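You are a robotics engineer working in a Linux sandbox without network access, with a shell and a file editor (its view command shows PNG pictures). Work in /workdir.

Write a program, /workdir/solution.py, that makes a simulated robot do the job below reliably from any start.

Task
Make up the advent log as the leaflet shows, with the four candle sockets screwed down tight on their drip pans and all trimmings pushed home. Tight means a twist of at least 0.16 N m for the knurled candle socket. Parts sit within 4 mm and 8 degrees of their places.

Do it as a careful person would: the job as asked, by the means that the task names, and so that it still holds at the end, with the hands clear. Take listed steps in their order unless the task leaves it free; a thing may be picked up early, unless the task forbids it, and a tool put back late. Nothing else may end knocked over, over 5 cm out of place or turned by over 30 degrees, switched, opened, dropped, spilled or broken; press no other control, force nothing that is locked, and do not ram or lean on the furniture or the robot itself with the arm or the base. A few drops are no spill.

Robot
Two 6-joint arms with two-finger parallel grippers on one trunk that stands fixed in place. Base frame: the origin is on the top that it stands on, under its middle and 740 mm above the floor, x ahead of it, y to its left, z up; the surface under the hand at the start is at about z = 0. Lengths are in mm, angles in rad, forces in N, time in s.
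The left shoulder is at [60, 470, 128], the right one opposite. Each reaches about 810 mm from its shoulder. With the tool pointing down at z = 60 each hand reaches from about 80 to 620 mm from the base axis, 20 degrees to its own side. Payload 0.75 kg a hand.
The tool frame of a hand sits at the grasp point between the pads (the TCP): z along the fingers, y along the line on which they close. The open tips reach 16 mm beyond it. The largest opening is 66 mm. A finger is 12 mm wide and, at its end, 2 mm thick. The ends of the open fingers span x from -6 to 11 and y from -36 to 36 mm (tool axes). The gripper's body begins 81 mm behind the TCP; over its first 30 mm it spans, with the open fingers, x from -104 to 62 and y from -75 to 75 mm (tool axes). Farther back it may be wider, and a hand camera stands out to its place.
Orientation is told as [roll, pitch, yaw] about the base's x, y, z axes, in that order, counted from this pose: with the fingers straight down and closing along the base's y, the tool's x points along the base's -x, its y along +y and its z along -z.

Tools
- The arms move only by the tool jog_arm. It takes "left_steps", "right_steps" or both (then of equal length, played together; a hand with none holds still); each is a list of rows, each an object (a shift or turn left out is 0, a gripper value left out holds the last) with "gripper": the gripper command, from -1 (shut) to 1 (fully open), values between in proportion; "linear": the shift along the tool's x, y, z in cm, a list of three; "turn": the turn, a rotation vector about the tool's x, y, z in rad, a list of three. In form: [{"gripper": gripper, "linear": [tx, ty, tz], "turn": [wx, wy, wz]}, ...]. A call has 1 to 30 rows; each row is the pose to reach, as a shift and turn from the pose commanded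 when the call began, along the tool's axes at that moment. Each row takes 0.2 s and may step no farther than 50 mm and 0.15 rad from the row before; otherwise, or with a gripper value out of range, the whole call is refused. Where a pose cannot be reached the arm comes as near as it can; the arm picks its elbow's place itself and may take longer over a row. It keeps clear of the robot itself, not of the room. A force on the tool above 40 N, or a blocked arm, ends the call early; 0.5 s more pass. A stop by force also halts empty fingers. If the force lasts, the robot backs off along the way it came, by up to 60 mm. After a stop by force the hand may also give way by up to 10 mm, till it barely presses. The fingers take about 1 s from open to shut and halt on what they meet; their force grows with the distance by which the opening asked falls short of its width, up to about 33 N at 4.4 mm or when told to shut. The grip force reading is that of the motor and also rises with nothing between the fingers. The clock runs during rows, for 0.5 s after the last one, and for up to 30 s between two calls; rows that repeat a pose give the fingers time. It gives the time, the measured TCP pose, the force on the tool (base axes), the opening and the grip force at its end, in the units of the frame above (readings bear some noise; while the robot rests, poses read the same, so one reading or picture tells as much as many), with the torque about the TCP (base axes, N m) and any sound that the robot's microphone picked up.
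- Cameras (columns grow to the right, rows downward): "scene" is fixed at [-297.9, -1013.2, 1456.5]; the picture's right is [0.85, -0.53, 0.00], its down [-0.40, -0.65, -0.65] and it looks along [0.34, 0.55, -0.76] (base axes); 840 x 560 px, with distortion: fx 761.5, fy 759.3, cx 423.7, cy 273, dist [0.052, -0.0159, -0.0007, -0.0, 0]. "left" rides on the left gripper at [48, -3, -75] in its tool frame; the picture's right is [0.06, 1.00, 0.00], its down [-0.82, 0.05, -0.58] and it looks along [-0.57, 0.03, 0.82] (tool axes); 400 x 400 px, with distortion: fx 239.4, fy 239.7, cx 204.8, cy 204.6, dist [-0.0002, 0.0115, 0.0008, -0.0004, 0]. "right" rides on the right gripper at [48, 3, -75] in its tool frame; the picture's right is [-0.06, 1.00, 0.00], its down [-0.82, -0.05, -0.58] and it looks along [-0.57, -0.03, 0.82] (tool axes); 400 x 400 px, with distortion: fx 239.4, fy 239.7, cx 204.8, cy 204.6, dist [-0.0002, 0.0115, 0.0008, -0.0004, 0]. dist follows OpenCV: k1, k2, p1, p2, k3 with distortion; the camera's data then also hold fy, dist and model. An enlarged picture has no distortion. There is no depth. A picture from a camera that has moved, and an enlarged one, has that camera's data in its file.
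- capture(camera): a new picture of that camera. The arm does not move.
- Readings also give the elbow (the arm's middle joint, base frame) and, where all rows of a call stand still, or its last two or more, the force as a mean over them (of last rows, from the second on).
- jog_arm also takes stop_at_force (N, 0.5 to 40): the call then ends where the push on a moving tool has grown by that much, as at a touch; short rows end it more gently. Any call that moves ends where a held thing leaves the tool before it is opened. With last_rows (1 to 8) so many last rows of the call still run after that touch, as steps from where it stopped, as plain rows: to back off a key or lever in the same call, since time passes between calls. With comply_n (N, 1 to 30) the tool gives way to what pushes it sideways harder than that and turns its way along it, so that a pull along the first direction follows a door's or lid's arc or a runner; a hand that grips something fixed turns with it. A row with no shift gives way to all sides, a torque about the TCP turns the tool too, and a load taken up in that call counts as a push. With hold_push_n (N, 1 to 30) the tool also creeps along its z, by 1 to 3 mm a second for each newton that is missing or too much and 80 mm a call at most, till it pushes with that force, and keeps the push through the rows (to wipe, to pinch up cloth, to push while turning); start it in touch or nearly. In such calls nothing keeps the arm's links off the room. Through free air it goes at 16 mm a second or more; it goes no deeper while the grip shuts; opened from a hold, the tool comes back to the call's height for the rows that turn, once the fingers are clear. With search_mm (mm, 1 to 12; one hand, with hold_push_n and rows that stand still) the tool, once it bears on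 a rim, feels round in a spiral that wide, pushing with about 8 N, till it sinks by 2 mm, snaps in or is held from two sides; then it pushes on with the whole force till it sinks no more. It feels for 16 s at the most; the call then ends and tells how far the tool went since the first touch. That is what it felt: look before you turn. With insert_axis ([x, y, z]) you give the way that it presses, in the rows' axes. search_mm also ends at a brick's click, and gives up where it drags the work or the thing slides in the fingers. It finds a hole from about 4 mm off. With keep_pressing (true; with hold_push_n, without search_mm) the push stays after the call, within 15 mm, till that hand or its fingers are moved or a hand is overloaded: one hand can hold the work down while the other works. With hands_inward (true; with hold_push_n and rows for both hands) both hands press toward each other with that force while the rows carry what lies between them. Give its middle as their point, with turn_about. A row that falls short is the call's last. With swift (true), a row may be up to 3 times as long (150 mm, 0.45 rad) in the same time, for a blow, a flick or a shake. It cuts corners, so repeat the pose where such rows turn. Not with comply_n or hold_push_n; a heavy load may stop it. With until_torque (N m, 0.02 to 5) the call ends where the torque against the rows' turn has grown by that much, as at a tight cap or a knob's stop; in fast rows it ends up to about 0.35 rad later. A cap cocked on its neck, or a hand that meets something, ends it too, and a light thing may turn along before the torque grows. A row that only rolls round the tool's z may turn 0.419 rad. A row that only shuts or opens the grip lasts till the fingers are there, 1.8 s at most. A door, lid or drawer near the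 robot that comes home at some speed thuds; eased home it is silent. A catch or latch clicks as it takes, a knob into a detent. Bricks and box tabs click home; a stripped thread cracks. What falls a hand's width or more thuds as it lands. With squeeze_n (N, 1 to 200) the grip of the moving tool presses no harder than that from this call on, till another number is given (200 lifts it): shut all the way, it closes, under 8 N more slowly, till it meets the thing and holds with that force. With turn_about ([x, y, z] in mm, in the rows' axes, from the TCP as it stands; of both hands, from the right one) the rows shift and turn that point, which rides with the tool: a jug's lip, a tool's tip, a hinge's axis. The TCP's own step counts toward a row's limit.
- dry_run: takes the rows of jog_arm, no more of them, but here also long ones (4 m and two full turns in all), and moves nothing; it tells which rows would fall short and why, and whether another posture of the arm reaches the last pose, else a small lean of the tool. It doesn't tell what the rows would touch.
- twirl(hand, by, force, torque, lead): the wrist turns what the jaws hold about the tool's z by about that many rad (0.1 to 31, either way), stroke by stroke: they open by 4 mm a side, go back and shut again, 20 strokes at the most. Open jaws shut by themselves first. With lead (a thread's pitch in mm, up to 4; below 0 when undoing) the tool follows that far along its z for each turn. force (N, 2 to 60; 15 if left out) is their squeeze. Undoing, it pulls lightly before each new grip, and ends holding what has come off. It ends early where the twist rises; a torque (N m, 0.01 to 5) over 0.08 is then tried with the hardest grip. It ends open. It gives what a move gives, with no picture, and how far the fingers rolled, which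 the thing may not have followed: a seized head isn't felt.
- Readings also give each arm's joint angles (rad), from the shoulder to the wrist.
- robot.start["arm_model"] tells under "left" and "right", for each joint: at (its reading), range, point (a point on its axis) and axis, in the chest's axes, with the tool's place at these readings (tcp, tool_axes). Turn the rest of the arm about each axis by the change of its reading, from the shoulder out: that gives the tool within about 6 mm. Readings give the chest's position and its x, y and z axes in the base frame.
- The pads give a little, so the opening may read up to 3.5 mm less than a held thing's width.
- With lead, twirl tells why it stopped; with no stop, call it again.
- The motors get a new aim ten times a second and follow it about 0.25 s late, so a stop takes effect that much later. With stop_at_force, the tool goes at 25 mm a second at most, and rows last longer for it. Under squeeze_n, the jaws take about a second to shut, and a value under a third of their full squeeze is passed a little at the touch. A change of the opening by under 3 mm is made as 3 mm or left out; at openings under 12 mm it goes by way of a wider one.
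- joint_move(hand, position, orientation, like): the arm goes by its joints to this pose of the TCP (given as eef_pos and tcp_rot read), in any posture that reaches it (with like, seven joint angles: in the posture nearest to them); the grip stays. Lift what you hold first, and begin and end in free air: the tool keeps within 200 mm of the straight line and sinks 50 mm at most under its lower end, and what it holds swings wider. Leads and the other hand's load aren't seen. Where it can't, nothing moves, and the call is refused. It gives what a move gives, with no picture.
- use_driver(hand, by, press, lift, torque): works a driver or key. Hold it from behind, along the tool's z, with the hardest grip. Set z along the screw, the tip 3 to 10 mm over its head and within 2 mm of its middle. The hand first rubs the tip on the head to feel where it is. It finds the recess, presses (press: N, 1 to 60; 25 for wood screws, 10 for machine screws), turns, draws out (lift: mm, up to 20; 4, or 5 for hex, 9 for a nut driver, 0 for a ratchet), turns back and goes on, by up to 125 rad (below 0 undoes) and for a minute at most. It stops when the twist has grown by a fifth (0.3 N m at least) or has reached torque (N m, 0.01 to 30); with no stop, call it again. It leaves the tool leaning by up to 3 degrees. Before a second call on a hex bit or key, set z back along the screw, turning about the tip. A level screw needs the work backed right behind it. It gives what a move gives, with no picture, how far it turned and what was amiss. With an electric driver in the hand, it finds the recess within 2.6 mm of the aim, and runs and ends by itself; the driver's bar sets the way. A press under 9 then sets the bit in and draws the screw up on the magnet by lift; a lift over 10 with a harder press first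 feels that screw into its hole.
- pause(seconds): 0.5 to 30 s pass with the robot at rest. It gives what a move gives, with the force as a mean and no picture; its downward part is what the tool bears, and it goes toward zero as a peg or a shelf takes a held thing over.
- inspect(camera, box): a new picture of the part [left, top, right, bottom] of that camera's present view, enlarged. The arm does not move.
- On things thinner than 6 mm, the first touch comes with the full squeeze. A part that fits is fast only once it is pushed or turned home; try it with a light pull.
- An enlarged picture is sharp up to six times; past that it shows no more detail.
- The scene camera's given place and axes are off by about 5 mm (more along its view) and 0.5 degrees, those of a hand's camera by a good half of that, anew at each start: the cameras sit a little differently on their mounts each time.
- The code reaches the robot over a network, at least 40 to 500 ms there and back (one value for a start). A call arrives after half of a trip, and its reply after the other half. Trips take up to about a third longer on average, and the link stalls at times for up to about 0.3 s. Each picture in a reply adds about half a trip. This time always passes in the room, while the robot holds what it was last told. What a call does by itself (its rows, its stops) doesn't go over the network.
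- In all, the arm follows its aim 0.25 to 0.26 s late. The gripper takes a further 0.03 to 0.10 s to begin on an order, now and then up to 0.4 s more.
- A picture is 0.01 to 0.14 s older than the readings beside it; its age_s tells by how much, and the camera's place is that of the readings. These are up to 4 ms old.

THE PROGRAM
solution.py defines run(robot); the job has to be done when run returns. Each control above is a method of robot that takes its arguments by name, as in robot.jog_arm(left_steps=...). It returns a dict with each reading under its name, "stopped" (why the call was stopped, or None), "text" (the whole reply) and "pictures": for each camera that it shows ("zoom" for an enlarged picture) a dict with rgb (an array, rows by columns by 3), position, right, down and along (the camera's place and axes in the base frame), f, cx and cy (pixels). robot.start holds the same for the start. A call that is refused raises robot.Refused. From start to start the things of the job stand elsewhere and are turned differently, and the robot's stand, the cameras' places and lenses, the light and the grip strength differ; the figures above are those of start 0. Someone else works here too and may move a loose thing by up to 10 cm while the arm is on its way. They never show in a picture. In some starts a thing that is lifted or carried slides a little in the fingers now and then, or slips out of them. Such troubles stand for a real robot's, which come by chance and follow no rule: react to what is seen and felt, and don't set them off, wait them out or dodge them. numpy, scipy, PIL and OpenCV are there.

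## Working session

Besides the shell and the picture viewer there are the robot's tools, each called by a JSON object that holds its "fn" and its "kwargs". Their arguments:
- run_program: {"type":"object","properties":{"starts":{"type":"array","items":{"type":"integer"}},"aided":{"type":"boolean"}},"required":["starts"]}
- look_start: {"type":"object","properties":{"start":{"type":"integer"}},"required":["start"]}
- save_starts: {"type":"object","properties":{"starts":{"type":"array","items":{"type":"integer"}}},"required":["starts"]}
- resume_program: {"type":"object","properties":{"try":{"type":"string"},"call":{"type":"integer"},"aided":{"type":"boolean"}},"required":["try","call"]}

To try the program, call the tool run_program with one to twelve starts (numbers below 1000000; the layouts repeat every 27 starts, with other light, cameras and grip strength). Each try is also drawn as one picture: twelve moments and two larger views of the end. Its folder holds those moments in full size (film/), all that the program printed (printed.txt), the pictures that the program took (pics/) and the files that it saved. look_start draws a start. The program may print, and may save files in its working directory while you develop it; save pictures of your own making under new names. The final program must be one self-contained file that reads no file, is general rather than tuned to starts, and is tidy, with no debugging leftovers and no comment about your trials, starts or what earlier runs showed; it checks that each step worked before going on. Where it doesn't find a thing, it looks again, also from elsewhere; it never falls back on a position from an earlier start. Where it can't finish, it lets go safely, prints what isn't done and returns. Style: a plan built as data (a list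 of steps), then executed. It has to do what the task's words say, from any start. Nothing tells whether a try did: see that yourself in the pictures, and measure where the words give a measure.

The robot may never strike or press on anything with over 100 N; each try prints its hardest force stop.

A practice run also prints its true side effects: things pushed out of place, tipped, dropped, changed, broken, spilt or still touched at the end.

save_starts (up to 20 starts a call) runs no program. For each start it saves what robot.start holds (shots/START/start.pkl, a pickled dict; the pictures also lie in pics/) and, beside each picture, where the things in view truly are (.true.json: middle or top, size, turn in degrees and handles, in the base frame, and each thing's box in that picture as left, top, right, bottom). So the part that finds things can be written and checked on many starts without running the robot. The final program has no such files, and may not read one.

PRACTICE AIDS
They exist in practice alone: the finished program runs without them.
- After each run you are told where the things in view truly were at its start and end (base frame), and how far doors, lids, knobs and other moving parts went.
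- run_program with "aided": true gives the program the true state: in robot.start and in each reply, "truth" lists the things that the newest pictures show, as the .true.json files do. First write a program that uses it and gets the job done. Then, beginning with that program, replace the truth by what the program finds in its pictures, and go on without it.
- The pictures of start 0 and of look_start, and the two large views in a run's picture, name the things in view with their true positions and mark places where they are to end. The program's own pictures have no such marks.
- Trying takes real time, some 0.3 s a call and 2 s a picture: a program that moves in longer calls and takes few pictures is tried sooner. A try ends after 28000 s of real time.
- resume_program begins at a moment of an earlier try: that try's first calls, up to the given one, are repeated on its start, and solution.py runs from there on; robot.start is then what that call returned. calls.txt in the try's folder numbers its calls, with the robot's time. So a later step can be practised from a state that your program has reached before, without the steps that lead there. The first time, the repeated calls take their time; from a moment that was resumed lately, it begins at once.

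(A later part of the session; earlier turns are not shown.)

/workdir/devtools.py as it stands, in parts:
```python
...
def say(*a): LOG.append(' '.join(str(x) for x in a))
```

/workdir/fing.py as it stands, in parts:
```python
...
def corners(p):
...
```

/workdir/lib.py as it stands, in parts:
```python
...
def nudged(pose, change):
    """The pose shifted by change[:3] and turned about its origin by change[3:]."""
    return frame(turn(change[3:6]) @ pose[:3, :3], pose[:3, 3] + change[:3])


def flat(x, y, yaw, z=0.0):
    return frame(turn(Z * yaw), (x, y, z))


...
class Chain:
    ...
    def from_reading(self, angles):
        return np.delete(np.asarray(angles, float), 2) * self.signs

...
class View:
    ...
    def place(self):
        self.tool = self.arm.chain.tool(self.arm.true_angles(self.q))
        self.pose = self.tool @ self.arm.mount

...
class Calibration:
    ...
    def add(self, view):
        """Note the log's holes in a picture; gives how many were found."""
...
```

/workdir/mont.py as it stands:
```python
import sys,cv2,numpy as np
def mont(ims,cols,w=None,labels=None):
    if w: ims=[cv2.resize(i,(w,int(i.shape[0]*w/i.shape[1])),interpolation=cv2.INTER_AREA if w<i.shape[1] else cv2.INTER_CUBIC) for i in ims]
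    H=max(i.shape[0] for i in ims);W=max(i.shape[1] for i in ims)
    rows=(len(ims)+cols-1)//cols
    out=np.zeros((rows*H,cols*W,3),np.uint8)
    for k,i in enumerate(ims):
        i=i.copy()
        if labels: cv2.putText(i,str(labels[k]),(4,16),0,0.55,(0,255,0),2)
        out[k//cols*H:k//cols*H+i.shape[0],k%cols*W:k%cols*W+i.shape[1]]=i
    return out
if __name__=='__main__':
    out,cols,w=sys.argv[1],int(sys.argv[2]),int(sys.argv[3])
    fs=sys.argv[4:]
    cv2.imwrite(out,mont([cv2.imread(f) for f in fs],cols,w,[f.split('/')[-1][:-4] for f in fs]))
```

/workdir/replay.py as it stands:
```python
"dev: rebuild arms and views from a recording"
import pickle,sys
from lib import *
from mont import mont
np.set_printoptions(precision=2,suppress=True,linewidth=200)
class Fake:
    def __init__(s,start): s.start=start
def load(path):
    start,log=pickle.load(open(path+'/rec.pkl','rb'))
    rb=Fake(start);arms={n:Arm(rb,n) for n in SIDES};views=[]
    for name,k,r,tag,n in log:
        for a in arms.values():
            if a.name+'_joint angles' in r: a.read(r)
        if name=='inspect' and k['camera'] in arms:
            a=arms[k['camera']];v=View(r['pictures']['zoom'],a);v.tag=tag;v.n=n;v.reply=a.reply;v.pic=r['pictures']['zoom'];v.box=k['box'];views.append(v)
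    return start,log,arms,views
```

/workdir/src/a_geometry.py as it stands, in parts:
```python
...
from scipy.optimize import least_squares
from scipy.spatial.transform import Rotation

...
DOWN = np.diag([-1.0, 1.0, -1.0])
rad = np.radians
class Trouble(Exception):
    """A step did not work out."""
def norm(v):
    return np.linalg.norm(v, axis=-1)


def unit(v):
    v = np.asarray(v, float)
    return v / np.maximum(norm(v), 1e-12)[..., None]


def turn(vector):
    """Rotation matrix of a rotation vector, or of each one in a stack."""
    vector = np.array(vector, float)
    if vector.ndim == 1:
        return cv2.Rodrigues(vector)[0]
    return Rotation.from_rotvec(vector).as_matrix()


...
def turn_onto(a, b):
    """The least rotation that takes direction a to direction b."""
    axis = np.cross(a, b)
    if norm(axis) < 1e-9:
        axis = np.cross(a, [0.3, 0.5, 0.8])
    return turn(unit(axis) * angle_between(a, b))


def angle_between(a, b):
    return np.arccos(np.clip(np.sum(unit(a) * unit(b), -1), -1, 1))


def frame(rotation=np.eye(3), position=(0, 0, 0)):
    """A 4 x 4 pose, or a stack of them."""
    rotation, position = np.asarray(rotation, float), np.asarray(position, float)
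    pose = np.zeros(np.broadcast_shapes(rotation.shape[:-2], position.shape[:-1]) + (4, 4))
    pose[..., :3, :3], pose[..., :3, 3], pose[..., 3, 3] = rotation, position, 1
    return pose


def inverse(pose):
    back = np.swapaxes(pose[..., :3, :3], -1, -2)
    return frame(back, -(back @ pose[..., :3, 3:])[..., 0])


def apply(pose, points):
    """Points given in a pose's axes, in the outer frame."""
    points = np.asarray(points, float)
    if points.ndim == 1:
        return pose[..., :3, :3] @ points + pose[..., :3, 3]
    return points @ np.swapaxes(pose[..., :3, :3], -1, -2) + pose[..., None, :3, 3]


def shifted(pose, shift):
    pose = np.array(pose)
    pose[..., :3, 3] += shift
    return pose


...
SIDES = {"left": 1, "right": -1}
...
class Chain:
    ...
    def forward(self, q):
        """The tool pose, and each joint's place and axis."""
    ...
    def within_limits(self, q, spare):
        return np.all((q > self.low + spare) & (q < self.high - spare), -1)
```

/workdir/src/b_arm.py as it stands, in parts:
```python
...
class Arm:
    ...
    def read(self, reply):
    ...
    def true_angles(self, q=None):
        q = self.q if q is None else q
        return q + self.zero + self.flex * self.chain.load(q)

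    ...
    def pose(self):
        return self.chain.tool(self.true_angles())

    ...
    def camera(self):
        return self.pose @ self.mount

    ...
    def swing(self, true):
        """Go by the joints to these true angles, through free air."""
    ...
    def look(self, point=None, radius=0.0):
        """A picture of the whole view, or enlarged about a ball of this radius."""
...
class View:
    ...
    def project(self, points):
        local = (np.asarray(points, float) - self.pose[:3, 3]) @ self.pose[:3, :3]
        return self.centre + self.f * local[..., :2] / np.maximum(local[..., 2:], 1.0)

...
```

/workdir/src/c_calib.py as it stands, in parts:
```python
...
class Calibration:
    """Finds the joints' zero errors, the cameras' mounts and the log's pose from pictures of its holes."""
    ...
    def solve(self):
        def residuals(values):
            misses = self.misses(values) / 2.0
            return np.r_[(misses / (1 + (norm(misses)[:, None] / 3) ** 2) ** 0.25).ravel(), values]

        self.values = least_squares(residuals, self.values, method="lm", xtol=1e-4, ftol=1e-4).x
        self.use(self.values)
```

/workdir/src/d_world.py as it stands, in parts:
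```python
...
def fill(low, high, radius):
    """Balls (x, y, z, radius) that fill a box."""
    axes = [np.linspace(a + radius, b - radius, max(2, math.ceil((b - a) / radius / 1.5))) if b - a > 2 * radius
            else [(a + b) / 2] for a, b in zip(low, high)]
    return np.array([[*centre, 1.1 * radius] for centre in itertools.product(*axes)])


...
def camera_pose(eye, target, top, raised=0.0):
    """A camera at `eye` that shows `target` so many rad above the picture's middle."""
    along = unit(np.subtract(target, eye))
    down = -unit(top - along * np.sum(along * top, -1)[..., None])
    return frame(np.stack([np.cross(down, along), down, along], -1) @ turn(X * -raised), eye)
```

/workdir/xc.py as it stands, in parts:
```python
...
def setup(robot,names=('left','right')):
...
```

View /workdir/v/a.png

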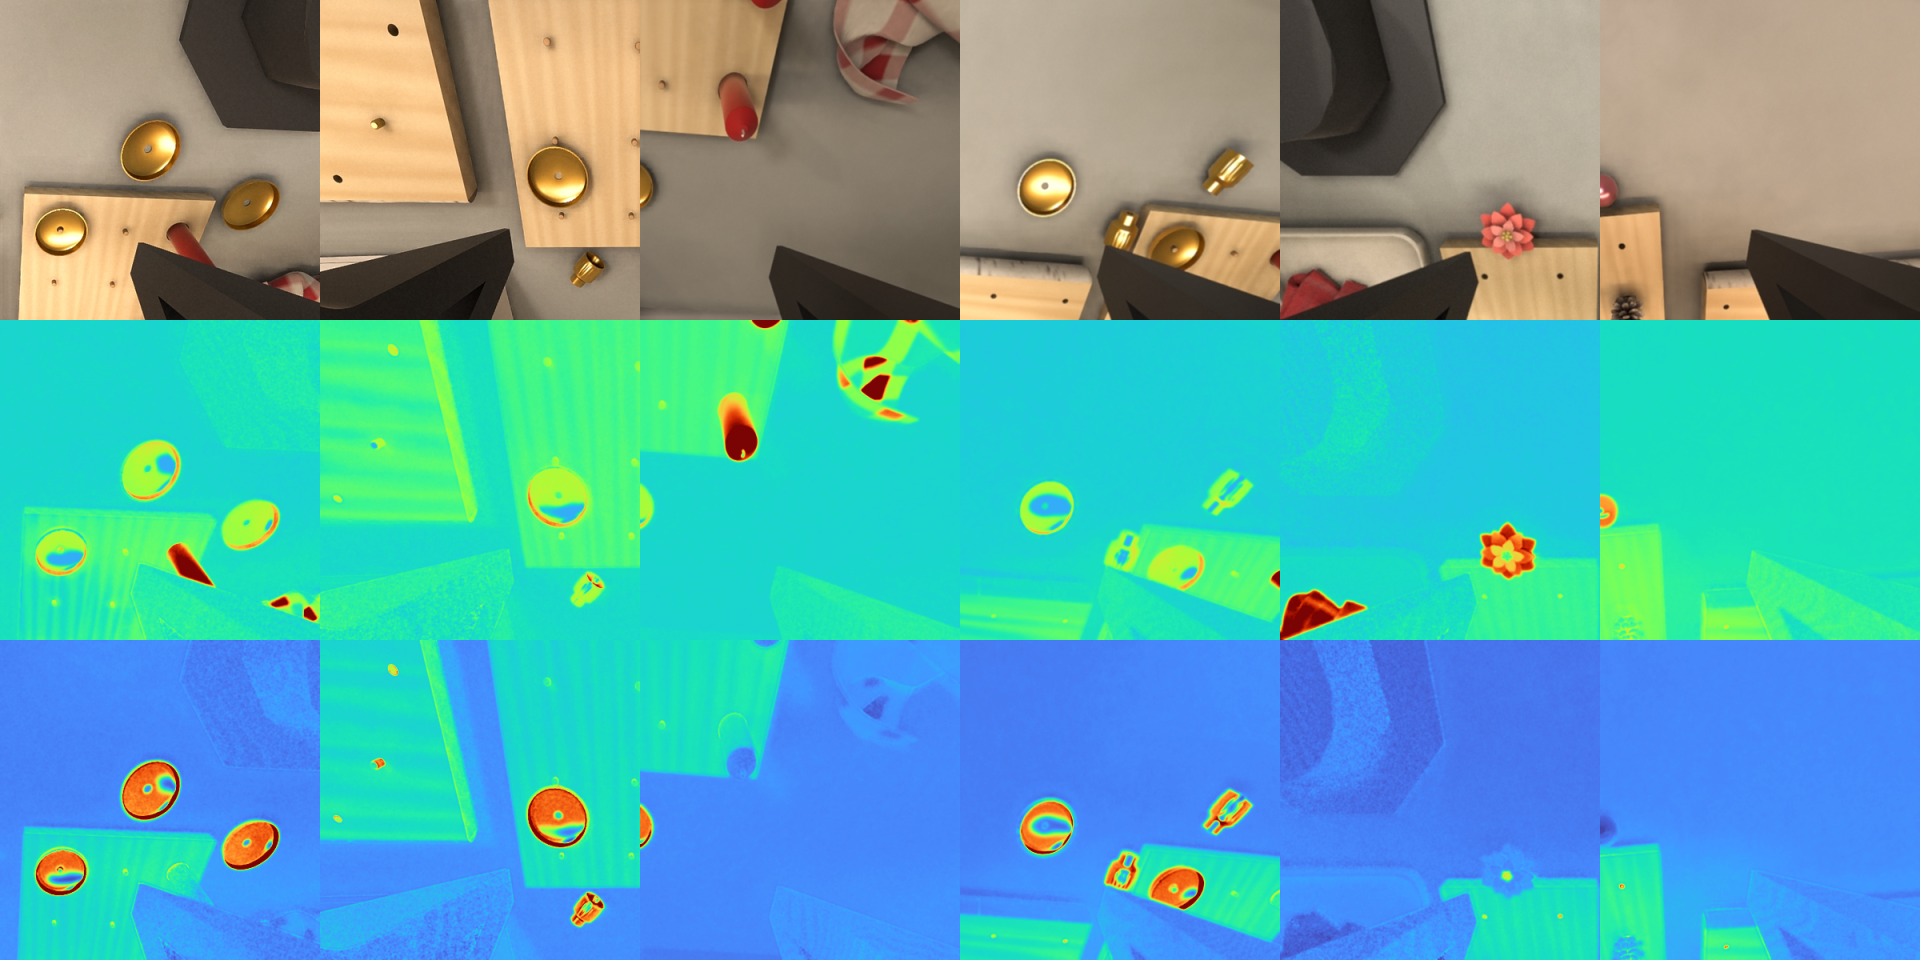

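```bash
cd /workdir && sed -i 's/^from scipy.spatial.transform import Rotation/from scipy.spatial import ConvexHull\n&/' src/a_geometry.py && git init -q 2>/dev/null; mv src/b_arm.py src/c_arm.py; mv src/c_calib.py src/d_calib.py; rm src/d_world.py; cat > src/b_solids.py <<'E'


# ------------------------------------------------------------------ solids

class Solid:
    """A convex body: its corners, and the planes that bound it."""

    def __init__(self, corners, planes=None):
        self.corners = np.asarray(corners, float)
        self.planes = np.unique(ConvexHull(self.corners).equations.round(4), axis=0) if planes is None else planes
        self.low, self.high = self.corners.min(0), self.corners.max(0)

    def at(self, pose):
        return Solid(apply(pose, self.corners), self.planes @ inverse(pose))

    def distance(self, points):
        return (points @ self.planes[:, :3].T + self.planes[:, 3]).max(-1)

    def hides(self, points, eyes, margin=0.0):
        """Which lines from the points to the eyes pass through the body."""
        start = points @ self.planes[:, :3].T + self.planes[:, 3] - margin
        rate = (eyes - points) @ self.planes[:, :3].T
        with np.errstate(divide="ignore", invalid="ignore"):
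            crossing = -start / rate
        enter = np.where(rate < 0, crossing, 0).max(-1)
        return np.maximum(enter, 0) < np.minimum(np.where(rate >= 0, crossing, 1).min(-1), 1)


def block(low, high):
    return Solid(list(itertools.product(*zip(low, high))))


def rings(profile, count):
    """Points of a body of revolution, from (height, radius) pairs."""
    angles = np.linspace(0, 2 * np.pi, count, endpoint=False)
    return np.concatenate([np.stack([r * np.cos(angles), r * np.sin(angles), np.full(count, float(z))], 1)
                           for z, r in profile])


def fill(low, high, radius):
    """Balls (x, y, z, radius) that fill a box."""
    axes = [np.linspace(a + radius, b - radius, max(2, math.ceil((b - a) / radius / 1.6))) if b - a > 2.01 * radius
            else [(a + b) / 2] for a, b in zip(low, high)]
    return np.array([[*centre, 1.1 * radius] for centre in itertools.product(*axes)])


FINGER_SECTIONS = np.array([[16, -3, 9, 0, 2.5], [-40, -28, 26, 4, 23], [-53, -33, 28, 5, 25], [-78, -25, 20, 5, 25]])
BODY_BOXES = (((-32, -75, -100), (14, 75, -76), 12), ((-40, -22, -225), (22, 22, -98), 22),
              ((-115, -32, -135), (-50, 32, -90), 16), ((14, -10, -95), (62, 10, -73), 10))


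def finger_balls():
    balls, z = [], 16.0
    while z > -70:
        left, right, inner, outer = (np.interp(-z, -FINGER_SECTIONS[:, 0], column) for column in FINGER_SECTIONS.T[1:])
        radius = max((outer - inner) / 2, 1.6)
        balls.append(fill((left, inner, z - 2 * radius), (right, inner + 2 * radius, z), radius))
        z -= 1.5 * radius
    return np.concatenate(balls)


FINGER_BALLS = finger_balls()
BODY_BALLS = np.concatenate([fill(*box) for box in BODY_BOXES])
FINGERS = [Solid([(x, side * y, z) for z, *sizes in FINGER_SECTIONS for x in sizes[:2] for y in sizes[2:]])
           for side in (1, -1)]
BODY = [block(low, high) for low, high, _ in BODY_BOXES]
FOREARM = Solid(rings([(-40, 36), (340, 36)], 8))


def hand_balls(gap):
    finger = FINGER_BALLS + (0, gap / 2, 0, 0)
    return np.concatenate([finger, finger * (1, -1, 1, 1), BODY_BALLS])


def finger_solids(tool, gap):
    return [finger.at(tool @ frame(position=Y * side * gap / 2)) for finger, side in zip(FINGERS, (1, -1))]


def clearance(points, radii, solids, limit=30.0):
    """The least gap between each set of balls and the solids, up to a limit."""
    gaps = np.full(points.shape[:-2], limit).reshape(-1)
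    radii = np.broadcast_to(radii, points.shape[:-1]).ravel()
    count, points = points.shape[-2], points.reshape(-1, 3)
    bottoms = points[:, 2] - radii - limit
    for solid in solids:
        near = np.flatnonzero(bottoms < solid.high[2])
        for k in (1, 0):
            middle, half = (solid.high[k] + solid.low[k]) / 2, (solid.high[k] - solid.low[k]) / 2
            near = near[np.abs(points[near, k] - middle) < half + radii[near] + limit]
        if len(near):
            np.minimum.at(gaps, near // count, solid.distance(points[near]) - radii[near])
    return gaps


def hidden(points, eyes, solids, margin=0.0):
    points, eyes = np.broadcast_arrays(points, eyes)
    low, high = (f(f(points, 0), f(eyes, 0)) for f in (lambda *a: np.min(a[0], 0) if np.ndim(a[1]) == 0 else np.minimum(*a),
                                                      lambda *a: np.max(a[0], 0) if np.ndim(a[1]) == 0 else np.maximum(*a)))
    result = np.zeros(len(points), bool)
    for solid in solids:
        if np.all(solid.low - margin < high) and np.all(solid.high + margin > low):
            result |= solid.hides(points, eyes, margin)
    return result


def camera_pose(eye, target, top, raised=0.0):
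    """A camera at `eye` that shows `target` so many rad above the picture's middle."""
    along = unit(np.subtract(target, eye))
    down = -unit(top - along * np.sum(along * top, -1)[..., None])
    return frame(np.stack([np.cross(down, along), down, along], -1) @ turn(X * -raised), eye)
E
python3 - <<'E'
s=open('/workdir/src/b_solids.py').read()
a=s.index('    low, high = (f(f');b=s.index('    result = np.zeros')
s=s[:a]+'    low, high = np.minimum(points, eyes).min(0), np.maximum(points, eyes).max(0)\n'+s[b:]
open('/workdir/src/b_solids.py','w').write(s)
E
cat > src/f_motion.py <<'E'


# ------------------------------------------------------------------- moving

TABLE = block((-400, -900, -100), (1100, 900, 0))
FIXTURES = [TABLE, Solid(rings([(0, 50), (700, 50)], 8)), block((760, -900, 0), (1100, 900, 900))] + [
    Solid(rings(profile, 8) + (60, 470 * side, 0)) for side in SIDES.values()
    for profile in ([(0, 112), (22, 112)], [(0, 75), (150, 75)])]


def arm_solids(arm):
    """The forearm, hand and fingers of an arm as it stands."""
    tool, places, axes = arm.chain.forward(arm.true_angles())
    forearm = FOREARM.at(frame(turn_onto(Z, axes[3]), places[2]))
    return [forearm] + [solid.at(tool) for solid in BODY] + finger_solids(tool, arm.gap)


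def room_for(arm, q, solids, gap=None, load=None, limit=30.0):
    """The clearance of the arm, its hand and the balls of a load, at each set of joint angles."""
    tool, places, _ = arm.chain.forward(np.atleast_2d(q))
    balls = hand_balls(arm.gap if gap is None else gap)
    if load is not None:
        balls = np.concatenate([balls, load])
    t = np.linspace(0, 1, 8)[:, None]
    points = np.concatenate([apply(tool, balls[:, :3]), places[:, 2:3] * (1 - t) + places[:, 4:5] * t], 1)
    return clearance(points, np.r_[balls[:, 3], np.full(8, 34.0)], solids, limit)


def solve_all(arm, tools, spare=0.1):
    """Joint angles for each tool pose, in both wrist postures: (index of the pose, angles)."""
    both = [arm.chain.solve(tools, np.full(6, roll)) for roll in (0, np.pi)]
    q, index = np.concatenate(both), np.tile(np.arange(len(tools)), 2)
    good = arm.chain.within_limits(q, spare) & (q[:, 2] > 0.4) & (np.abs(q[:, 4]) > 0.25) & (np.abs(q[:, 3]) < 2.0)
    return index[good], q[good]


def effort(a, b):
    return np.abs(a - b) @ (1.0, 1.0, 0.7, 0.6, 0.4, 0.25)


def route(arm, goal, solids, load=None):
    """Joint-space way points to the goal that keep clear of everything."""
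    start = arm.true_angles()
    least = min(20.0, room_for(arm, [start, goal], solids, load=load).min() - 2.0)

    def raised(q):
        tool = arm.chain.tool(q)
        inward = unit((arm.chain.shoulder - tool[:3, 3]) * (1, 1, 0))
        options = [arm.chain.solve(shifted(tool, Z * up + inward * back), q)
                   for up, back in ((50, 0), (50, 40), (130, 30), (130, 110))]
        options += [q - rad([0, 25, 0, 0, 0, 0]), np.r_[q[0], -0.5, 1.7, q[3:]]]
        return [[]] + [[option] for option in options if arm.chain.within_limits(option, 0.06)]

    def clear(a, b):
        key = a.tobytes() + b.tobytes()
        if key not in known:
            t = np.linspace(0, 1, 3 + int(25 * effort(a, b)))[:, None]
            known[key] = room_for(arm, a + t * (b - a), solids, load=load).min() >= least
        return known[key]

    known = {}
    ways = [[start] + up + down + [goal] for up in raised(start) for down in raised(goal)]
    for way in sorted(ways, key=lambda way: sum(0.3 + effort(a, b) for a, b in zip(way, way[1:]))):
        if all(clear(a, b) for a, b in zip(way, way[1:])):
            return way[1:]
    raise Trouble(f"no clear way for the {arm.name} arm")


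def viewpoints(arm, target, directions, distances, solids, marks=None):
    """Clear joint angles from which the hand's camera sees the target: (angles, unit vectors to the camera)."""
    eyes = (target + np.asarray(directions)[:, None] * np.asarray(distances, float)[:, None]).reshape(-1, 3)
    for mark in [target] if marks is None else marks:
        if len(eyes):
            eyes = eyes[~hidden(mark, eyes, [solid for solid in solids if solid.distance(mark) > 0])]
    rolls = turn(np.outer(np.arange(8) * np.pi / 4, Z))
    along = unit(target - eyes)
    cameras = camera_pose(eyes, target, np.cross(along, np.cross(along, [0.02, 0.01, 1.0])))
    cameras = (cameras[:, None] @ frame(rolls @ turn(X * -0.22))).reshape(-1, 4, 4)
    index, q = solve_all(arm, cameras @ inverse(arm.mount))
    return q, cameras[index, :3, 3]


def first_clear(arm, q, cost, solids, least, **options):
    """The index of the cheapest joint angles that leave enough room, or None."""
    order = np.argsort(cost)
    for begin in range(0, len(order), 60):
        batch = order[begin:begin + 60]
        good = room_for(arm, q[batch], solids, limit=least + 1.0, **options) >= least
        if good.any():
            return batch[good.argmax()]
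    return None


def dome(elevations, count=16):
    """Unit vectors all round, at these elevations (degrees)."""
    azimuth, elevation = np.meshgrid(np.arange(count) * 2 * np.pi / count, rad(elevations))
    return np.stack([np.cos(azimuth) * np.cos(elevation), np.sin(azimuth) * np.cos(elevation),
                     np.sin(elevation)], -1).reshape(-1, 3)
E
python3 build.py; cat >> xc.py <<'E'
def rough_solids(c):
    return FIXTURES+[block((-75,-212,-36),(75,212,15)).at(c.log),block((180,230,0),(540,470,110)),block((180,-430,0),(540,-220,105)),Solid([(x,y,z) for y in(-220,260) for x,z in((520,0),(760,0),(640,270),(760,270))])]
def view_from(a,other,target,want,dist,solids,least=25):
    solids=solids+arm_solids(other)
    q,eyes=viewpoints(a,target,dome([88,75,62,50,38,26]),[dist*.85,dist,dist*1.25],solids[:4]+arm_solids(other))
    cost=angle_between(eyes-target,want)*3+abs(np.log(norm(eyes-target)/dist))+.3*effort(q,a.true_angles())
    i=first_clear(a,q,cost,solids,least)
    if i is None: raise Trouble('no view')
    for w in route(a,q[i],solids): a.swing(w)
E
cat > x3b.py <<'E'
def dev(robot):
    L,R,c=setup(robot);T0=robot.start['truth'];S=rough_solids(c)
    for a,o in ((L,R),(R,L)):
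        s=a.side;robot.tag='survey';V=[]
        for x,y in ((150,250),(170,70),(310,200),(470,80),(590,280),(630,440),(460,300),(450,480),(300,400)):
            t=np.array([x,s*y+(30 if s>0 else 10),10.])
            try: view_from(a,o,t,Z,330,S);V.append(a.look())
            except Trouble as e: say('survey',x,y,e)
        targets=[(t['name'],np.array(t['centre'])) for t in T0 if (t['centre'][1]>15)==(s>0) and not('candle' in t['name'] and t['centre'][0]>300 and 'socket' not in t['name'])]
        if s>0:
            acc=np.zeros((260,200));w=acc+.01;gx,gy=np.meshgrid(np.arange(200)*3+100.,np.arange(260)*3-100.)
            for v in V:
                g=np.log(cv2.GaussianBlur(v.rgb.astype('f'),(0,0),.7)+4);m=(g[...,1]-g[...,2]>.72).astype('f');ok=(g.max(2)>3.9).astype('f')
                uv=v.project(np.stack([gx,gy,gx*0+18],-1)).astype('f')
                acc+=cv2.remap(m,uv,None,1);w+=cv2.remap(ok,uv,None,1)
            h=cv2.GaussianBlur(acc/w,(0,0),3)
            for n,p in targets:
                if 'pan' in n: h[np.hypot(gx-p[0],gy-p[1])<40]=0
            targets=[t for t in targets if 'socket' not in t[0]]
            for k in range(4):
                i=np.unravel_index(h.argmax(),h.shape);p=np.array([gx[i],gy[i],18]);say('socket',p,h[i]);h[np.hypot(gx-p[0],gy-p[1])<35]=0;targets.append(('socket',p))
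        for n,p in sorted(targets,key=lambda t:t[1][0]):
            d=unit((p-a.chain.shoulder)*[1,1,0]);side=np.cross(Z,d)
            for want in (Z-.2*d+.5*side,Z-.6*d-.8*side):
                try: view_from(a,o,p,want,200,S);robot.tag='part %s %d %d'%(n.split()[-2 if 'pick' in n else -1],p[0],p[1]);a.look(p,62)
                except Trouble as e: say(n,p,e)
        for w in route(a,a.chain.solve(frame(DOWN,[250,470*s,300])),S): a.swing(w)
E
cat xc.py x3b.py > x3.py; python3 build.py x3.py; cat > t.py <<'E'
from replay import *
import time
exec(open('xc.py').read())
start,log,arms,views=load('runs/008_start9')
L,R=arms.values();c=Calibration([L,R]);S=rough_solids(c);print(len(FINGER_BALLS),len(BODY_BALLS))
def sw(a):
    def f(q): a.q=q;print('   ',np.degrees(q).round(),a.pose[:3,3].round(),a.camera[:3,3].round())
    return f
for a in (L,R): a.q=a.chain.solve(frame(DOWN,[250,470*a.side,300]));a.swing=sw(a)
for x,y in ((150,250),(170,70),(310,200),(470,80),(590,280),(630,440),(460,300),(450,480),(300,400)):
    t=time.time();view_from(R,L,np.array([x,-y+10,10.]),Z,330,S);print(x,y,round(time.time()-t,2))
E
python3 t.py
```

```text
55 56
    [ 47. -16. 105.  21. 102.  55.] [ 169. -250.  252.] [ 154. -251.  340.]
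150 250 0.01
    [ 62.   1.  88.  22.  80. 111.] [182. -80. 252.] [174. -71. 340.]
170 70 0.01
    [ 36.  -2.  90.  20.  86. 106.] [ 318. -197.  253.] [ 314. -179.  340.]
310 200 0.01
    [ 38.  29.  47.  16.  86. 133.] [462. -91. 252.] [462. -78. 340.]
470 80 0.01
    [ 16.  31.  43.  12.  88. 138.] [ 578. -275.  253.] [ 586. -259.  340.]
590 280 0.01
    [ -0.  33.  40.  12.  90. 139.] [ 618. -431.  253.] [ 630. -418.  340.]
630 440 0.01
    [ 13.  32.  43.  22. 120.  56.] [ 478. -305.  252.] [ 468. -298.  340.]
460 300 0.01
    [ -5.  22.  57.  10. 119.  29.] [ 460. -471.  253.] [ 446. -459.  340.]
450 480 0.01
    [  8.  -3.  92.  11. 113.  24.] [ 323. -398.  252.] [ 311. -394.  340.]
300 400 0.01
```

{"fn": "run_program", "kwargs": {"starts": [0,10,19,20,23,25], "aided": true}}

```text
start 0: the program ran to its end; ended at 262 s after 170 calls; force stops 0; side effects: none; picture: runs/009_start0/film.png
truly, at the start (base frame, mm): brass drip pan middle [262.0, 289.0, 24.0], turned -90.0 degrees; red advent candle middle [262.0, 413.0, 56.0], turned -90.0 degrees; brass drip pan middle [436.0, 289.0, 24.0], turned 145.0 degrees; red advent candle middle [330.0, 413.0, 56.0], turned -90.0 degrees; brass drip pan middle [190.0, 285.0, 6.0], turned 167.0 degrees; red advent candle middle [398.0, 413.0, 56.0], turned -90.0 degrees; brass drip pan middle [550.0, 419.0, 6.0], turned 27.0 degrees; red advent candle middle [466.0, 413.0, 56.0], turned -90.0 degrees; mini fir tree middle [519.0, -251.0, 14.0], turned -26.0 degrees; mini fir tree middle [700.0, -202.0, 14.0], turned 65.0 degrees; gold star pick middle [581.0, -388.0, 7.0], turned -132.0 degrees; pine cone pick middle [330.0, -275.0, 40.0], turned -90.0 degrees; pine cone pick middle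 [398.0, -355.0, 40.0], turned -90.0 degrees; pink bauble pick middle [244.0, -8.0, 11.0], turned -9.0 degrees; pink bauble pick middle [419.0, -219.0, 11.0], turned -104.0 degrees; poinsettia pick middle [205.0, -366.0, 25.0], turned -99.0 degrees
truly, at the end (base frame, mm): brass drip pan middle [262.0, 289.0, 24.0], turned -90.0 degrees; red advent candle middle [262.0, 413.0, 56.0], turned -90.0 degrees; brass drip pan middle [436.0, 289.0, 24.0], turned 145.0 degrees; red advent candle middle [330.0, 413.0, 56.0], turned -90.0 degrees; brass drip pan middle [190.0, 285.0, 6.0], turned 167.0 degrees; red advent candle middle [398.0, 413.0, 56.0], turned -90.0 degrees; brass drip pan middle [550.0, 419.0, 6.0], turned 27.0 degrees; red advent candle middle [466.0, 413.0, 56.0], turned -90.0 degrees; mini fir tree middle [519.0, -251.0, 14.0], turned -26.0 degrees; mini fir tree middle [700.0, -202.0, 14.0], turned 65.0 degrees; gold star pick middle [581.0, -388.0, 7.0], turned -132.0 degrees; pine cone pick middle [330.0, -275.0, 40.0], turned -90.0 degrees; pine cone pick middle [398.0, -355.0, 40.0], turned -90.0 degrees; pink bauble pick middle [244.0, -8.0, 11.0], turned -9.0 degrees; poinsettia pick middle [205.0, -366.0, 25.0], turned -99.0 degrees; knurled candle socket middle [192.0, 401.0, 14.0], turned -137.0 degrees
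real 241 s, cpu 5

start 10: the program ran to its end; ended at 215 s after 169 calls; force stops 0; side effects: none; picture: runs/009_start10/film.png
truly, at the start (base frame, mm): brass drip pan middle [260.0, 303.0, 24.0], turned -88.0 degrees; red advent candle middle [257.0, 427.0, 56.0], turned -88.0 degrees; brass drip pan middle [184.0, 45.0, 6.0], turned 153.0 degrees; red advent candle middle [325.0, 429.0, 56.0], turned -88.0 degrees; brass drip pan middle [556.0, 323.0, 6.0], turned 7.0 degrees; red advent candle middle [393.0, 431.0, 56.0], turned -88.0 degrees; brass drip pan middle [550.0, 452.0, 6.0], turned -162.0 degrees; red advent candle middle [461.0, 433.0, 56.0], turned -88.0 degrees; mini fir tree middle [608.0, -309.0, 14.0], turned 111.0 degrees; mini fir tree middle [500.0, -54.0, 14.0], turned 170.0 degrees; gold star pick middle [535.0, -264.0, 7.0], turned -172.0 degrees; pine cone pick middle [367.0, -213.0, 18.0], turned 117.0 degrees; pine cone pick middle [398.0, -355.0, 40.0], turned -90.0 degrees; pink bauble pick middle [235.0, -144.0, 11.0], turned -79.0 degrees; pink bauble pick middle [164.0, -319.0, 11.0], turned 63.0 degrees; poinsettia pick middle [262.0, -355.0, 31.0], turned -90.0 degrees
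truly, at the end (base frame, mm): brass drip pan middle [260.0, 303.0, 24.0], turned -88.0 degrees; red advent candle middle [257.0, 427.0, 56.0], turned -88.0 degrees; brass drip pan middle [184.0, 45.0, 6.0], turned 153.0 degrees; red advent candle middle [325.0, 429.0, 56.0], turned -88.0 degrees; brass drip pan middle [556.0, 323.0, 6.0], turned 7.0 degrees; red advent candle middle [393.0, 431.0, 56.0], turned -88.0 degrees; brass drip pan middle [550.0, 452.0, 6.0], turned -162.0 degrees; red advent candle middle [461.0, 433.0, 56.0], turned -88.0 degrees; mini fir tree middle [608.0, -309.0, 14.0], turned 111.0 degrees; mini fir tree middle [500.0, -54.0, 14.0], turned 170.0 degrees; gold star pick middle [535.0, -264.0, 7.0], turned -172.0 degrees; pine cone pick middle [367.0, -213.0, 18.0], turned 117.0 degrees; pine cone pick middle [398.0, -355.0, 40.0], turned -90.0 degrees; pink bauble pick middle [235.0, -144.0, 11.0], turned -79.0 degrees; pink bauble pick middle [164.0, -319.0, 11.0], turned 63.0 degrees; poinsettia pick middle [262.0, -355.0, 31.0], turned -90.0 degrees
real 207 s, cpu 5

start 19: the program ran to its end; ended at 238 s after 158 calls; force stops 0; side effects: none; picture: runs/009_start19/film.png
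truly, at the start (base frame, mm): brass drip pan middle [266.0, 305.0, 24.0], turned -90.0 degrees; red advent candle middle [267.0, 429.0, 56.0], turned -90.0 degrees; brass drip pan middle [334.0, 304.0, 24.0], turned -90.0 degrees; red advent candle middle [335.0, 428.0, 56.0], turned -90.0 degrees; brass drip pan middle [402.0, 304.0, 24.0], turned -90.0 degrees; red advent candle middle [403.0, 428.0, 56.0], turned -90.0 degrees; brass drip pan middle [537.0, 471.0, 6.0], turned 14.0 degrees; red advent candle middle [471.0, 428.0, 56.0], turned -90.0 degrees; mini fir tree middle [466.0, -355.0, 54.0], turned -90.0 degrees; mini fir tree middle [564.0, -258.0, 14.0], turned 134.0 degrees; gold star pick middle [466.0, -275.0, 52.0], turned -90.0 degrees; pine cone pick middle [488.0, -110.0, 34.0], turned 92.0 degrees; pine cone pick middle [618.0, -280.0, 34.0], turned -32.0 degrees; pink bauble pick middle [209.0, -89.0, 11.0], turned 62.0 degrees; pink bauble pick middle [361.0, -214.0, 23.0], turned -144.0 degrees; knurled candle socket middle [449.0, 230.0, 14.0], turned -98.0 degrees
truly, at the end (base frame, mm): brass drip pan middle [266.0, 305.0, 24.0], turned -90.0 degrees; red advent candle middle [267.0, 429.0, 56.0], turned -90.0 degrees; brass drip pan middle [334.0, 304.0, 24.0], turned -90.0 degrees; red advent candle middle [335.0, 428.0, 56.0], turned -90.0 degrees; brass drip pan middle [402.0, 304.0, 24.0], turned -90.0 degrees; red advent candle middle [403.0, 428.0, 56.0], turned -90.0 degrees; brass drip pan middle [537.0, 471.0, 6.0], turned 14.0 degrees; red advent candle middle [471.0, 428.0, 56.0], turned -90.0 degrees; mini fir tree middle [466.0, -355.0, 54.0], turned -90.0 degrees; mini fir tree middle [564.0, -258.0, 14.0],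 turned 134.0 degrees; gold star pick middle [466.0, -275.0, 52.0], turned -90.0 degrees; pine cone pick middle [488.0, -110.0, 34.0], turned 92.0 degrees; pine cone pick middle [618.0, -280.0, 34.0], turned -32.0 degrees; pink bauble pick middle [209.0, -89.0, 11.0], turned 62.0 degrees; pink bauble pick middle [361.0, -214.0, 23.0], turned -144.0 degrees; poinsettia pick middle [179.0, -354.0, 25.0], turned 67.0 degrees
real 218 s, cpu 5

start 20: the program ran to its end; ended at 217 s after 166 calls; force stops 0; side effects: none; picture: runs/009_start20/film.png
truly, at the start (base frame, mm): brass drip pan middle [251.0, 296.0, 24.0], turned -87.0 degrees; red advent candle middle [244.0, 420.0, 56.0], turned -87.0 degrees; brass drip pan middle [194.0, 110.0, 6.0], turned -161.0 degrees; red advent candle middle [312.0, 423.0, 56.0], turned -87.0 degrees; brass drip pan middle [438.0, 271.0, 24.0], turned -92.0 degrees; red advent candle middle [380.0, 427.0, 56.0], turned -87.0 degrees; brass drip pan middle [480.0, 377.0, 24.0], turned -169.0 degrees; red advent candle middle [448.0, 431.0, 56.0], turned -87.0 degrees; mini fir tree middle [614.0, -304.0, 14.0], turned -146.0 degrees; mini fir tree middle [370.0, -214.0, 14.0], turned -73.0 degrees; gold star pick middle [493.0, -168.0, 7.0], turned -142.0 degrees; pine cone pick middle [330.0, -275.0, 40.0], turned -90.0 degrees; pine cone pick middle [523.0, -284.0, 34.0], turned 143.0 degrees; pink bauble pick middle [330.0, -355.0, 35.0], turned -90.0 degrees; poinsettia pick middle [206.0, -318.0, 15.0], turned 54.0 degrees; knurled candle socket middle [266.0, 143.0, 14.0], turned -68.0 degrees
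truly, at the end (base frame, mm): brass drip pan middle [251.0, 296.0, 24.0], turned -87.0 degrees; red advent candle middle [244.0, 420.0, 56.0], turned -87.0 degrees; brass drip pan middle [194.0, 110.0, 6.0], turned -161.0 degrees; red advent candle middle [312.0, 423.0, 56.0], turned -87.0 degrees; brass drip pan middle [438.0, 271.0, 24.0], turned -92.0 degrees; red advent candle middle [380.0, 427.0, 56.0], turned -87.0 degrees; brass drip pan middle [480.0, 377.0, 24.0], turned -169.0 degrees; red advent candle middle [448.0, 431.0, 56.0], turned -87.0 degrees; mini fir tree middle [614.0, -304.0, 14.0], turned -146.0 degrees; mini fir tree middle [370.0, -214.0, 14.0], turned -73.0 degrees; pine cone pick middle [330.0, -275.0, 40.0], turned -90.0 degrees; pine cone pick middle [523.0, -284.0, 34.0], turned 143.0 degrees; pink bauble pick middle [215.0, -77.0, 11.0], turned 55.0 degrees; pink bauble pick middle [330.0, -355.0, 35.0], turned -90.0 degrees; poinsettia pick middle [206.0, -318.0, 15.0], turned 54.0 degrees; knurled candle socket middle [266.0, 143.0, 14.0], turned -68.0 degrees
real 206 s, cpu 5

start 23: the program ran to its end; ended at 44 s after 30 calls; force stops 0; side effects: none; picture: runs/009_start23/film.png
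truly, at the start (base frame, mm): brass drip pan middle [262.0, 339.0, 24.0], turned -90.0 degrees; red advent candle middle [262.0, 463.0, 56.0], turned -90.0 degrees; brass drip pan middle [216.0, 212.0, 6.0], turned -165.0 degrees; red advent candle middle [330.0, 463.0, 56.0], turned -90.0 degrees; brass drip pan middle [398.0, 339.0, 24.0], turned -90.0 degrees; red advent candle middle [398.0, 463.0, 56.0], turned -90.0 degrees; brass drip pan middle [493.0, 369.0, 24.0], turned 97.0 degrees; red advent candle middle [466.0, 463.0, 56.0], turned -90.0 degrees; mini fir tree middle [466.0, -305.0, 54.0], turned -90.0 degrees; mini fir tree middle [483.0, -49.0, 14.0], turned -157.0 degrees; gold star pick middle [637.0, -245.0, 7.0], turned 70.0 degrees; pine cone pick middle [310.0, -182.0, 40.0], turned -2.0 degrees; pine cone pick middle [398.0, -305.0, 40.0], turned -90.0 degrees; pink bauble pick middle [164.0, -69.0, 11.0], turned 162.0 degrees; pink bauble pick middle [330.0, -305.0, 35.0], turned -90.0 degrees; poinsettia pick middle [206.0, -311.0, 15.0], turned -30.0 degrees
truly, at the end (base frame, mm): brass drip pan middle [262.0, 339.0, 24.0], turned -90.0 degrees; red advent candle middle [262.0, 463.0, 56.0], turned -90.0 degrees; red advent candle middle [330.0, 463.0, 56.0], turned -90.0 degrees; brass drip pan middle [398.0, 339.0, 24.0], turned -90.0 degrees; red advent candle middle [398.0, 463.0, 56.0], turned -90.0 degrees; brass drip pan middle [493.0, 369.0, 24.0], turned 97.0 degrees; red advent candle middle [466.0, 463.0, 56.0], turned -90.0 degrees; mini fir tree middle [483.0, -49.0, 14.0], turned -157.0 degrees; gold star pick middle [637.0, -245.0, 7.0], turned 70.0 degrees; pine cone pick middle [310.0, -182.0, 40.0], turned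 -2.0 degrees; pine cone pick middle [398.0, -305.0, 40.0], turned -90.0 degrees; pink bauble pick middle [164.0, -69.0, 11.0], turned 162.0 degrees; poinsettia pick middle [206.0, -311.0, 15.0], turned -30.0 degrees; knurled candle socket middle [216.0, 520.0, 14.0], turned 29.0 degrees; knurled candle socket middle [193.0, 375.0, 14.0], turned -76.0 degrees; knurled candle socket middle [248.0, 276.0, 14.0], turned 171.0 degrees
Traceback (most recent call last):
  File "solution.py", line 713, in run
    try: dev(robot)
         ~~~^^^^^^^
  File "solution.py", line 761, in dev
    L,R,c=setup(robot);T0=robot.start['truth'];S=rough_solids(c)
          ~~~~~^^^^^^^
  File "solution.py", line 733, in setup
    go(a,camera_pose(np.array(eye)*[1,s,1]+[0,y,0],np.array([tgt[0],y+s*tgt[1],36]),np.array([top[0],s*top[1],0.]),r)@inverse(a.mount))
    ~~^^^^^^^^^^^^^^^^^^^^^^^^^^^^^^^^^^^^^^^^^^^^^^^^^^^^^^^^^^^^^^^^^^^^^^^^^^^^^^^^^^^^^^^^^^^^^^^^^^^^^^^^^^^^^^^^^^^^^^^^^^^^^^^^^
  File "solution.py", line 723, in go
    if not a.chain.within_limits(q,.03): raise Trouble('limits %s'%np.degrees(q))
                                         ^^^^^^^^^^^^^^^^^^^^^^^^^^^^^^^^^^^^^^^^
<run_path>.Trouble: limits [64.39   nan   nan   nan   nan   nan]

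real 44 s, cpu 3

start 25: the program ran to its end; ended at 220 s after 167 calls; force stops 0; side effects: none; picture: runs/009_start25/film.png
truly, at the start (base frame, mm): brass drip pan middle [262.0, 289.0, 24.0], turned -90.0 degrees; red advent candle middle [262.0, 413.0, 56.0], turned -90.0 degrees; brass drip pan middle [396.0, 328.0, 24.0], turned 8.0 degrees; red advent candle middle [330.0, 413.0, 56.0], turned -90.0 degrees; brass drip pan middle [205.0, 20.0, 6.0], turned 6.0 degrees; red advent candle middle [398.0, 413.0, 56.0], turned -90.0 degrees; brass drip pan middle [556.0, 431.0, 6.0], turned 110.0 degrees; red advent candle middle [466.0, 413.0, 56.0], turned -90.0 degrees; mini fir tree middle [466.0, -355.0, 54.0], turned -90.0 degrees; mini fir tree middle [579.0, -361.0, 14.0], turned -8.0 degrees; gold star pick middle [466.0, -275.0, 52.0], turned -90.0 degrees; pine cone pick middle [398.0, -213.0, 28.0], turned -144.0 degrees; pine cone pick middle [398.0, -355.0, 40.0], turned -90.0 degrees; pink bauble pick middle [213.0, -182.0, 11.0], turned -155.0 degrees; pink bauble pick middle [545.0, -252.0, 11.0], turned 116.0 degrees; poinsettia pick middle [139.0, -355.0, 25.0], turned -126.0 degrees
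truly, at the end (base frame, mm): brass drip pan middle [262.0, 289.0, 24.0], turned -90.0 degrees; red advent candle middle [262.0, 413.0, 56.0], turned -90.0 degrees; brass drip pan middle [396.0, 328.0, 24.0], turned 8.0 degrees; red advent candle middle [330.0, 413.0, 56.0], turned -90.0 degrees; brass drip pan middle [205.0, 20.0, 6.0], turned 6.0 degrees; red advent candle middle [398.0, 413.0, 56.0], turned -90.0 degrees; brass drip pan middle [556.0, 431.0, 6.0], turned 110.0 degrees; red advent candle middle [466.0, 413.0, 56.0], turned -90.0 degrees; mini fir tree middle [466.0, -355.0, 54.0], turned -90.0 degrees; mini fir tree middle [579.0, -361.0, 14.0], turned -8.0 degrees; gold star pick middle [466.0, -275.0, 52.0], turned -90.0 degrees; pine cone pick middle [398.0, -213.0, 28.0], turned -144.0 degrees; pine cone pick middle [398.0, -355.0, 40.0], turned -90.0 degrees; pink bauble pick middle [545.0, -252.0, 11.0], turned 116.0 degrees; knurled candle socket middle [239.0, 146.0, 14.0], turned 163.0 degrees; knurled candle socket middle [254.0, 209.0, 14.0], turned 46.0 degrees
real 210 s, cpu 5
```

```bash
cd /workdir && cat > cal2.py <<'E'
from replay import *
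import glob,os
D={}
if os.path.exists('cal2.pkl'): D=pickle.load(open('cal2.pkl','rb'))
else:
  for path in [p for p in sorted(glob.glob('runs/009*')) if '23' not in p]:
    start,log,arms,views=load(path);c=Calibration(arms.values())
    for v in views:
        if v.tag=='cal' or v.tag=='survey' or v.tag.startswith('part'):
            v.place()
            if v.tag!='cal': c.solve=lambda:0
            c.add(v)
    S=[]
    for v,h,d in c.sightings:
        mv=[l for l in log if l[0]=='joint_move' and l[4]<v.n and l[1]['hand']==v.arm.name]
        aim=v.arm.chain.from_reading(mv[-1][1]['like']);prev=v.arm.chain.from_reading(mv[-2][1]['like'])
        S.append((v.arm.name,v.q,np.clip((aim-prev)/rad(1),-1,1),aim-v.q,v.arm.chain.load(v.q),h,(d-v.centre)/v.f))
    D[path]=(S,c.values,{n:(a.chain,a.told_mount) for n,a in arms.items()})
  pickle.dump(D,open('cal2.pkl','wb'))
opts={'':None,'dir':.15,'base':1,'link':1,'scale':.3,'sin':.15,'sgn':.15,'tilt':.3,'f':1,'lead':.2}
def fit(S,v0,A,mode):
    G={n:[s for s in S if s[0]==n] for n in A}
    G={n:[np.array([s[i] for s in g]) for i in(1,2,3,4)]+[np.concatenate([s[5] for s in g]),np.concatenate([s[6] for s in g]),np.concatenate([[i]*len(s[5]) for i,s in enumerate(g)])] for n,g in G.items()}
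    def miss(x):
        L=flat(375+40*x[0],30+60*x[1],.1*x[2],35.5+1.5*x[3]);o=[]
        for (n,(ch,tm)),own,ex in zip(A.items(),x[4:34].reshape(2,15),x[34:].reshape(2,len(mode),6)):
            q,dr,ld,load,H,uv,ix=G[n];e=dict(zip(mode,ex));z=np.zeros(6)
            t=q+rad([1,1,1,2,3,3])*own[:6]+load*(rad(own[12:]*[.05,.1,.3])@np.eye(6)[[1,2,4]])
            t=t+rad(.15)*e.get('dir',z)*dr+rad(.3)*e.get('scale',z)*(q-q.mean(0))+rad(.15)*e.get('sgn',z)*np.tanh(load/.03)+.2*e.get('lead',z)*ld+rad(.2)*e.get('sin',z)*np.sin(2*q)+rad(.2)*e.get('cos',z)*np.cos(2*q)
            T=ch.tool(t)@nudged(tm,np.r_[2.5*own[6:9],rad(.35)*own[9:12]])
            if 'base' in e: B=frame(position=ch.shoulder);T=B@nudged(np.eye(4),e['base']*[2,2,2,.004,.004,0])@inverse(B)@T
            P=np.einsum('nij,nj->ni',(inverse(T)@L)[ix],np.c_[H,np.ones(len(H))])
            f=e.get('f',z)
            o.append(1000*(P[:,:2]/P[:,2:3]*(1+.005*f[:2]+.01*f[2]*(uv**2).sum(1)[:,None])-uv))
        return np.concatenate(o)
    def res(x):
        m=miss(x)/1.;return np.r_[(m/(1+(norm(m)[:,None]/2.5)**2)**.25).ravel(),x]
    r=least_squares(res,np.r_[v0,np.zeros(12*len(mode))],method='lm',xtol=1e-4,ftol=1e-4);m=miss(r.x)
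    return np.median(norm(m)),2*r.cost,r.x
if __name__=='__main__':
  for mode in ([],['dir'],['base'],['scale'],['sgn'],['lead'],['sin','cos'],['f']):
    R=[fit(*D[p],mode) for p in D]
    print(mode,'med',np.array([r[0] for r in R]),'cost',np.array([r[1] for r in R]).round(),'logz',np.array([35.5+1.5*r[2][3] for r in R]).round(1))
    if mode: E=np.concatenate([r[2][34:].reshape(2,-1) for r in R]);print('      mean',E.mean(0),'sd',E.std(0))
  print([sum(len(s[5]) for s in D[p][0]) for p in D])
E
time python3 cal2.py
```

```text
[] med [1.48 1.36 1.56 1.4  1.4 ] cost [326. 275. 410. 282. 291.] logz [35.7 35.3 39.5 36.2 33.5]
['dir'] med [1.39 1.27 1.56 1.37 1.28] cost [290. 258. 369. 254. 254.] logz [35.6 35.1 39.6 36.5 33.3]
      mean [-0.05 -0.05 -0.05 -0.1   0.01 -0.02] sd [0.09 0.1  0.1  0.11 0.09 0.19]
['base'] med [1.33 1.34 1.42 1.28 1.25] cost [248. 265. 267. 247. 234.] logz [35.8 35.3 35.9 35.2 35.3]
      mean [-0.    0.01  0.    0.02  0.76  0.  ] sd [0.08 0.83 0.14 0.74 0.84 0.  ]
['scale'] med [1.35 1.32 1.45 1.28 1.1 ] cost [281. 264. 325. 248. 216.] logz [35.8 35.7 39.4 37.2 34. ]
      mean [-0.22 -0.33 -0.47 -0.03 -0.18 -0.02] sd [0.47 0.54 0.15 0.18 0.12 0.04]
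['sgn'] med [1.49 1.38 1.52 1.38 1.27] cost [316. 271. 396. 279. 270.] logz [36.2 35.3 38.6 36.2 34.4]
      mean [ 0.   -0.02  0.01 -0.06  0.05  0.  ] sd [0.   0.09 0.06 0.23 0.13 0.  ]
['lead'] med [1.43 1.25 1.51 1.39 1.31] cost [297. 255. 366. 263. 257.] logz [35.2 34.8 39.3 36.4 34.3]
      mean [-0.16 -0.03 -0.08 -0.13 -0.05  0.13] sd [0.42 0.07 0.15 0.53 0.32 0.6 ]
['sin', 'cos'] med [1.3  1.24 1.46 1.27 1.08] cost [263. 245. 298. 237. 198.] logz [35.6 34.9 39.  36.8 33.5]
      mean [-0.31 -0.18  0.35 -0.3   0.15 -0.12 -0.02  0.12  0.17  0.03  0.12  0.15] sd [0.23 0.39 0.22 0.18 0.21 0.11 0.45 0.38 0.19 0.21 0.21 0.32]
['f'] med [1.48 1.34 1.52 1.41 1.25] cost [315. 267. 405. 279. 284.] logz [35.4 35.4 39.6 36.  33.3]
      mean [ 0.04  0.09 -0.12  0.    0.    0.  ] sd [0.38 0.32 0.21 0.   0.   0.  ]
[136, 141, 130, 132, 130]
real	0m22.813s
user	0m22.621s
sys	0m0.260s
```

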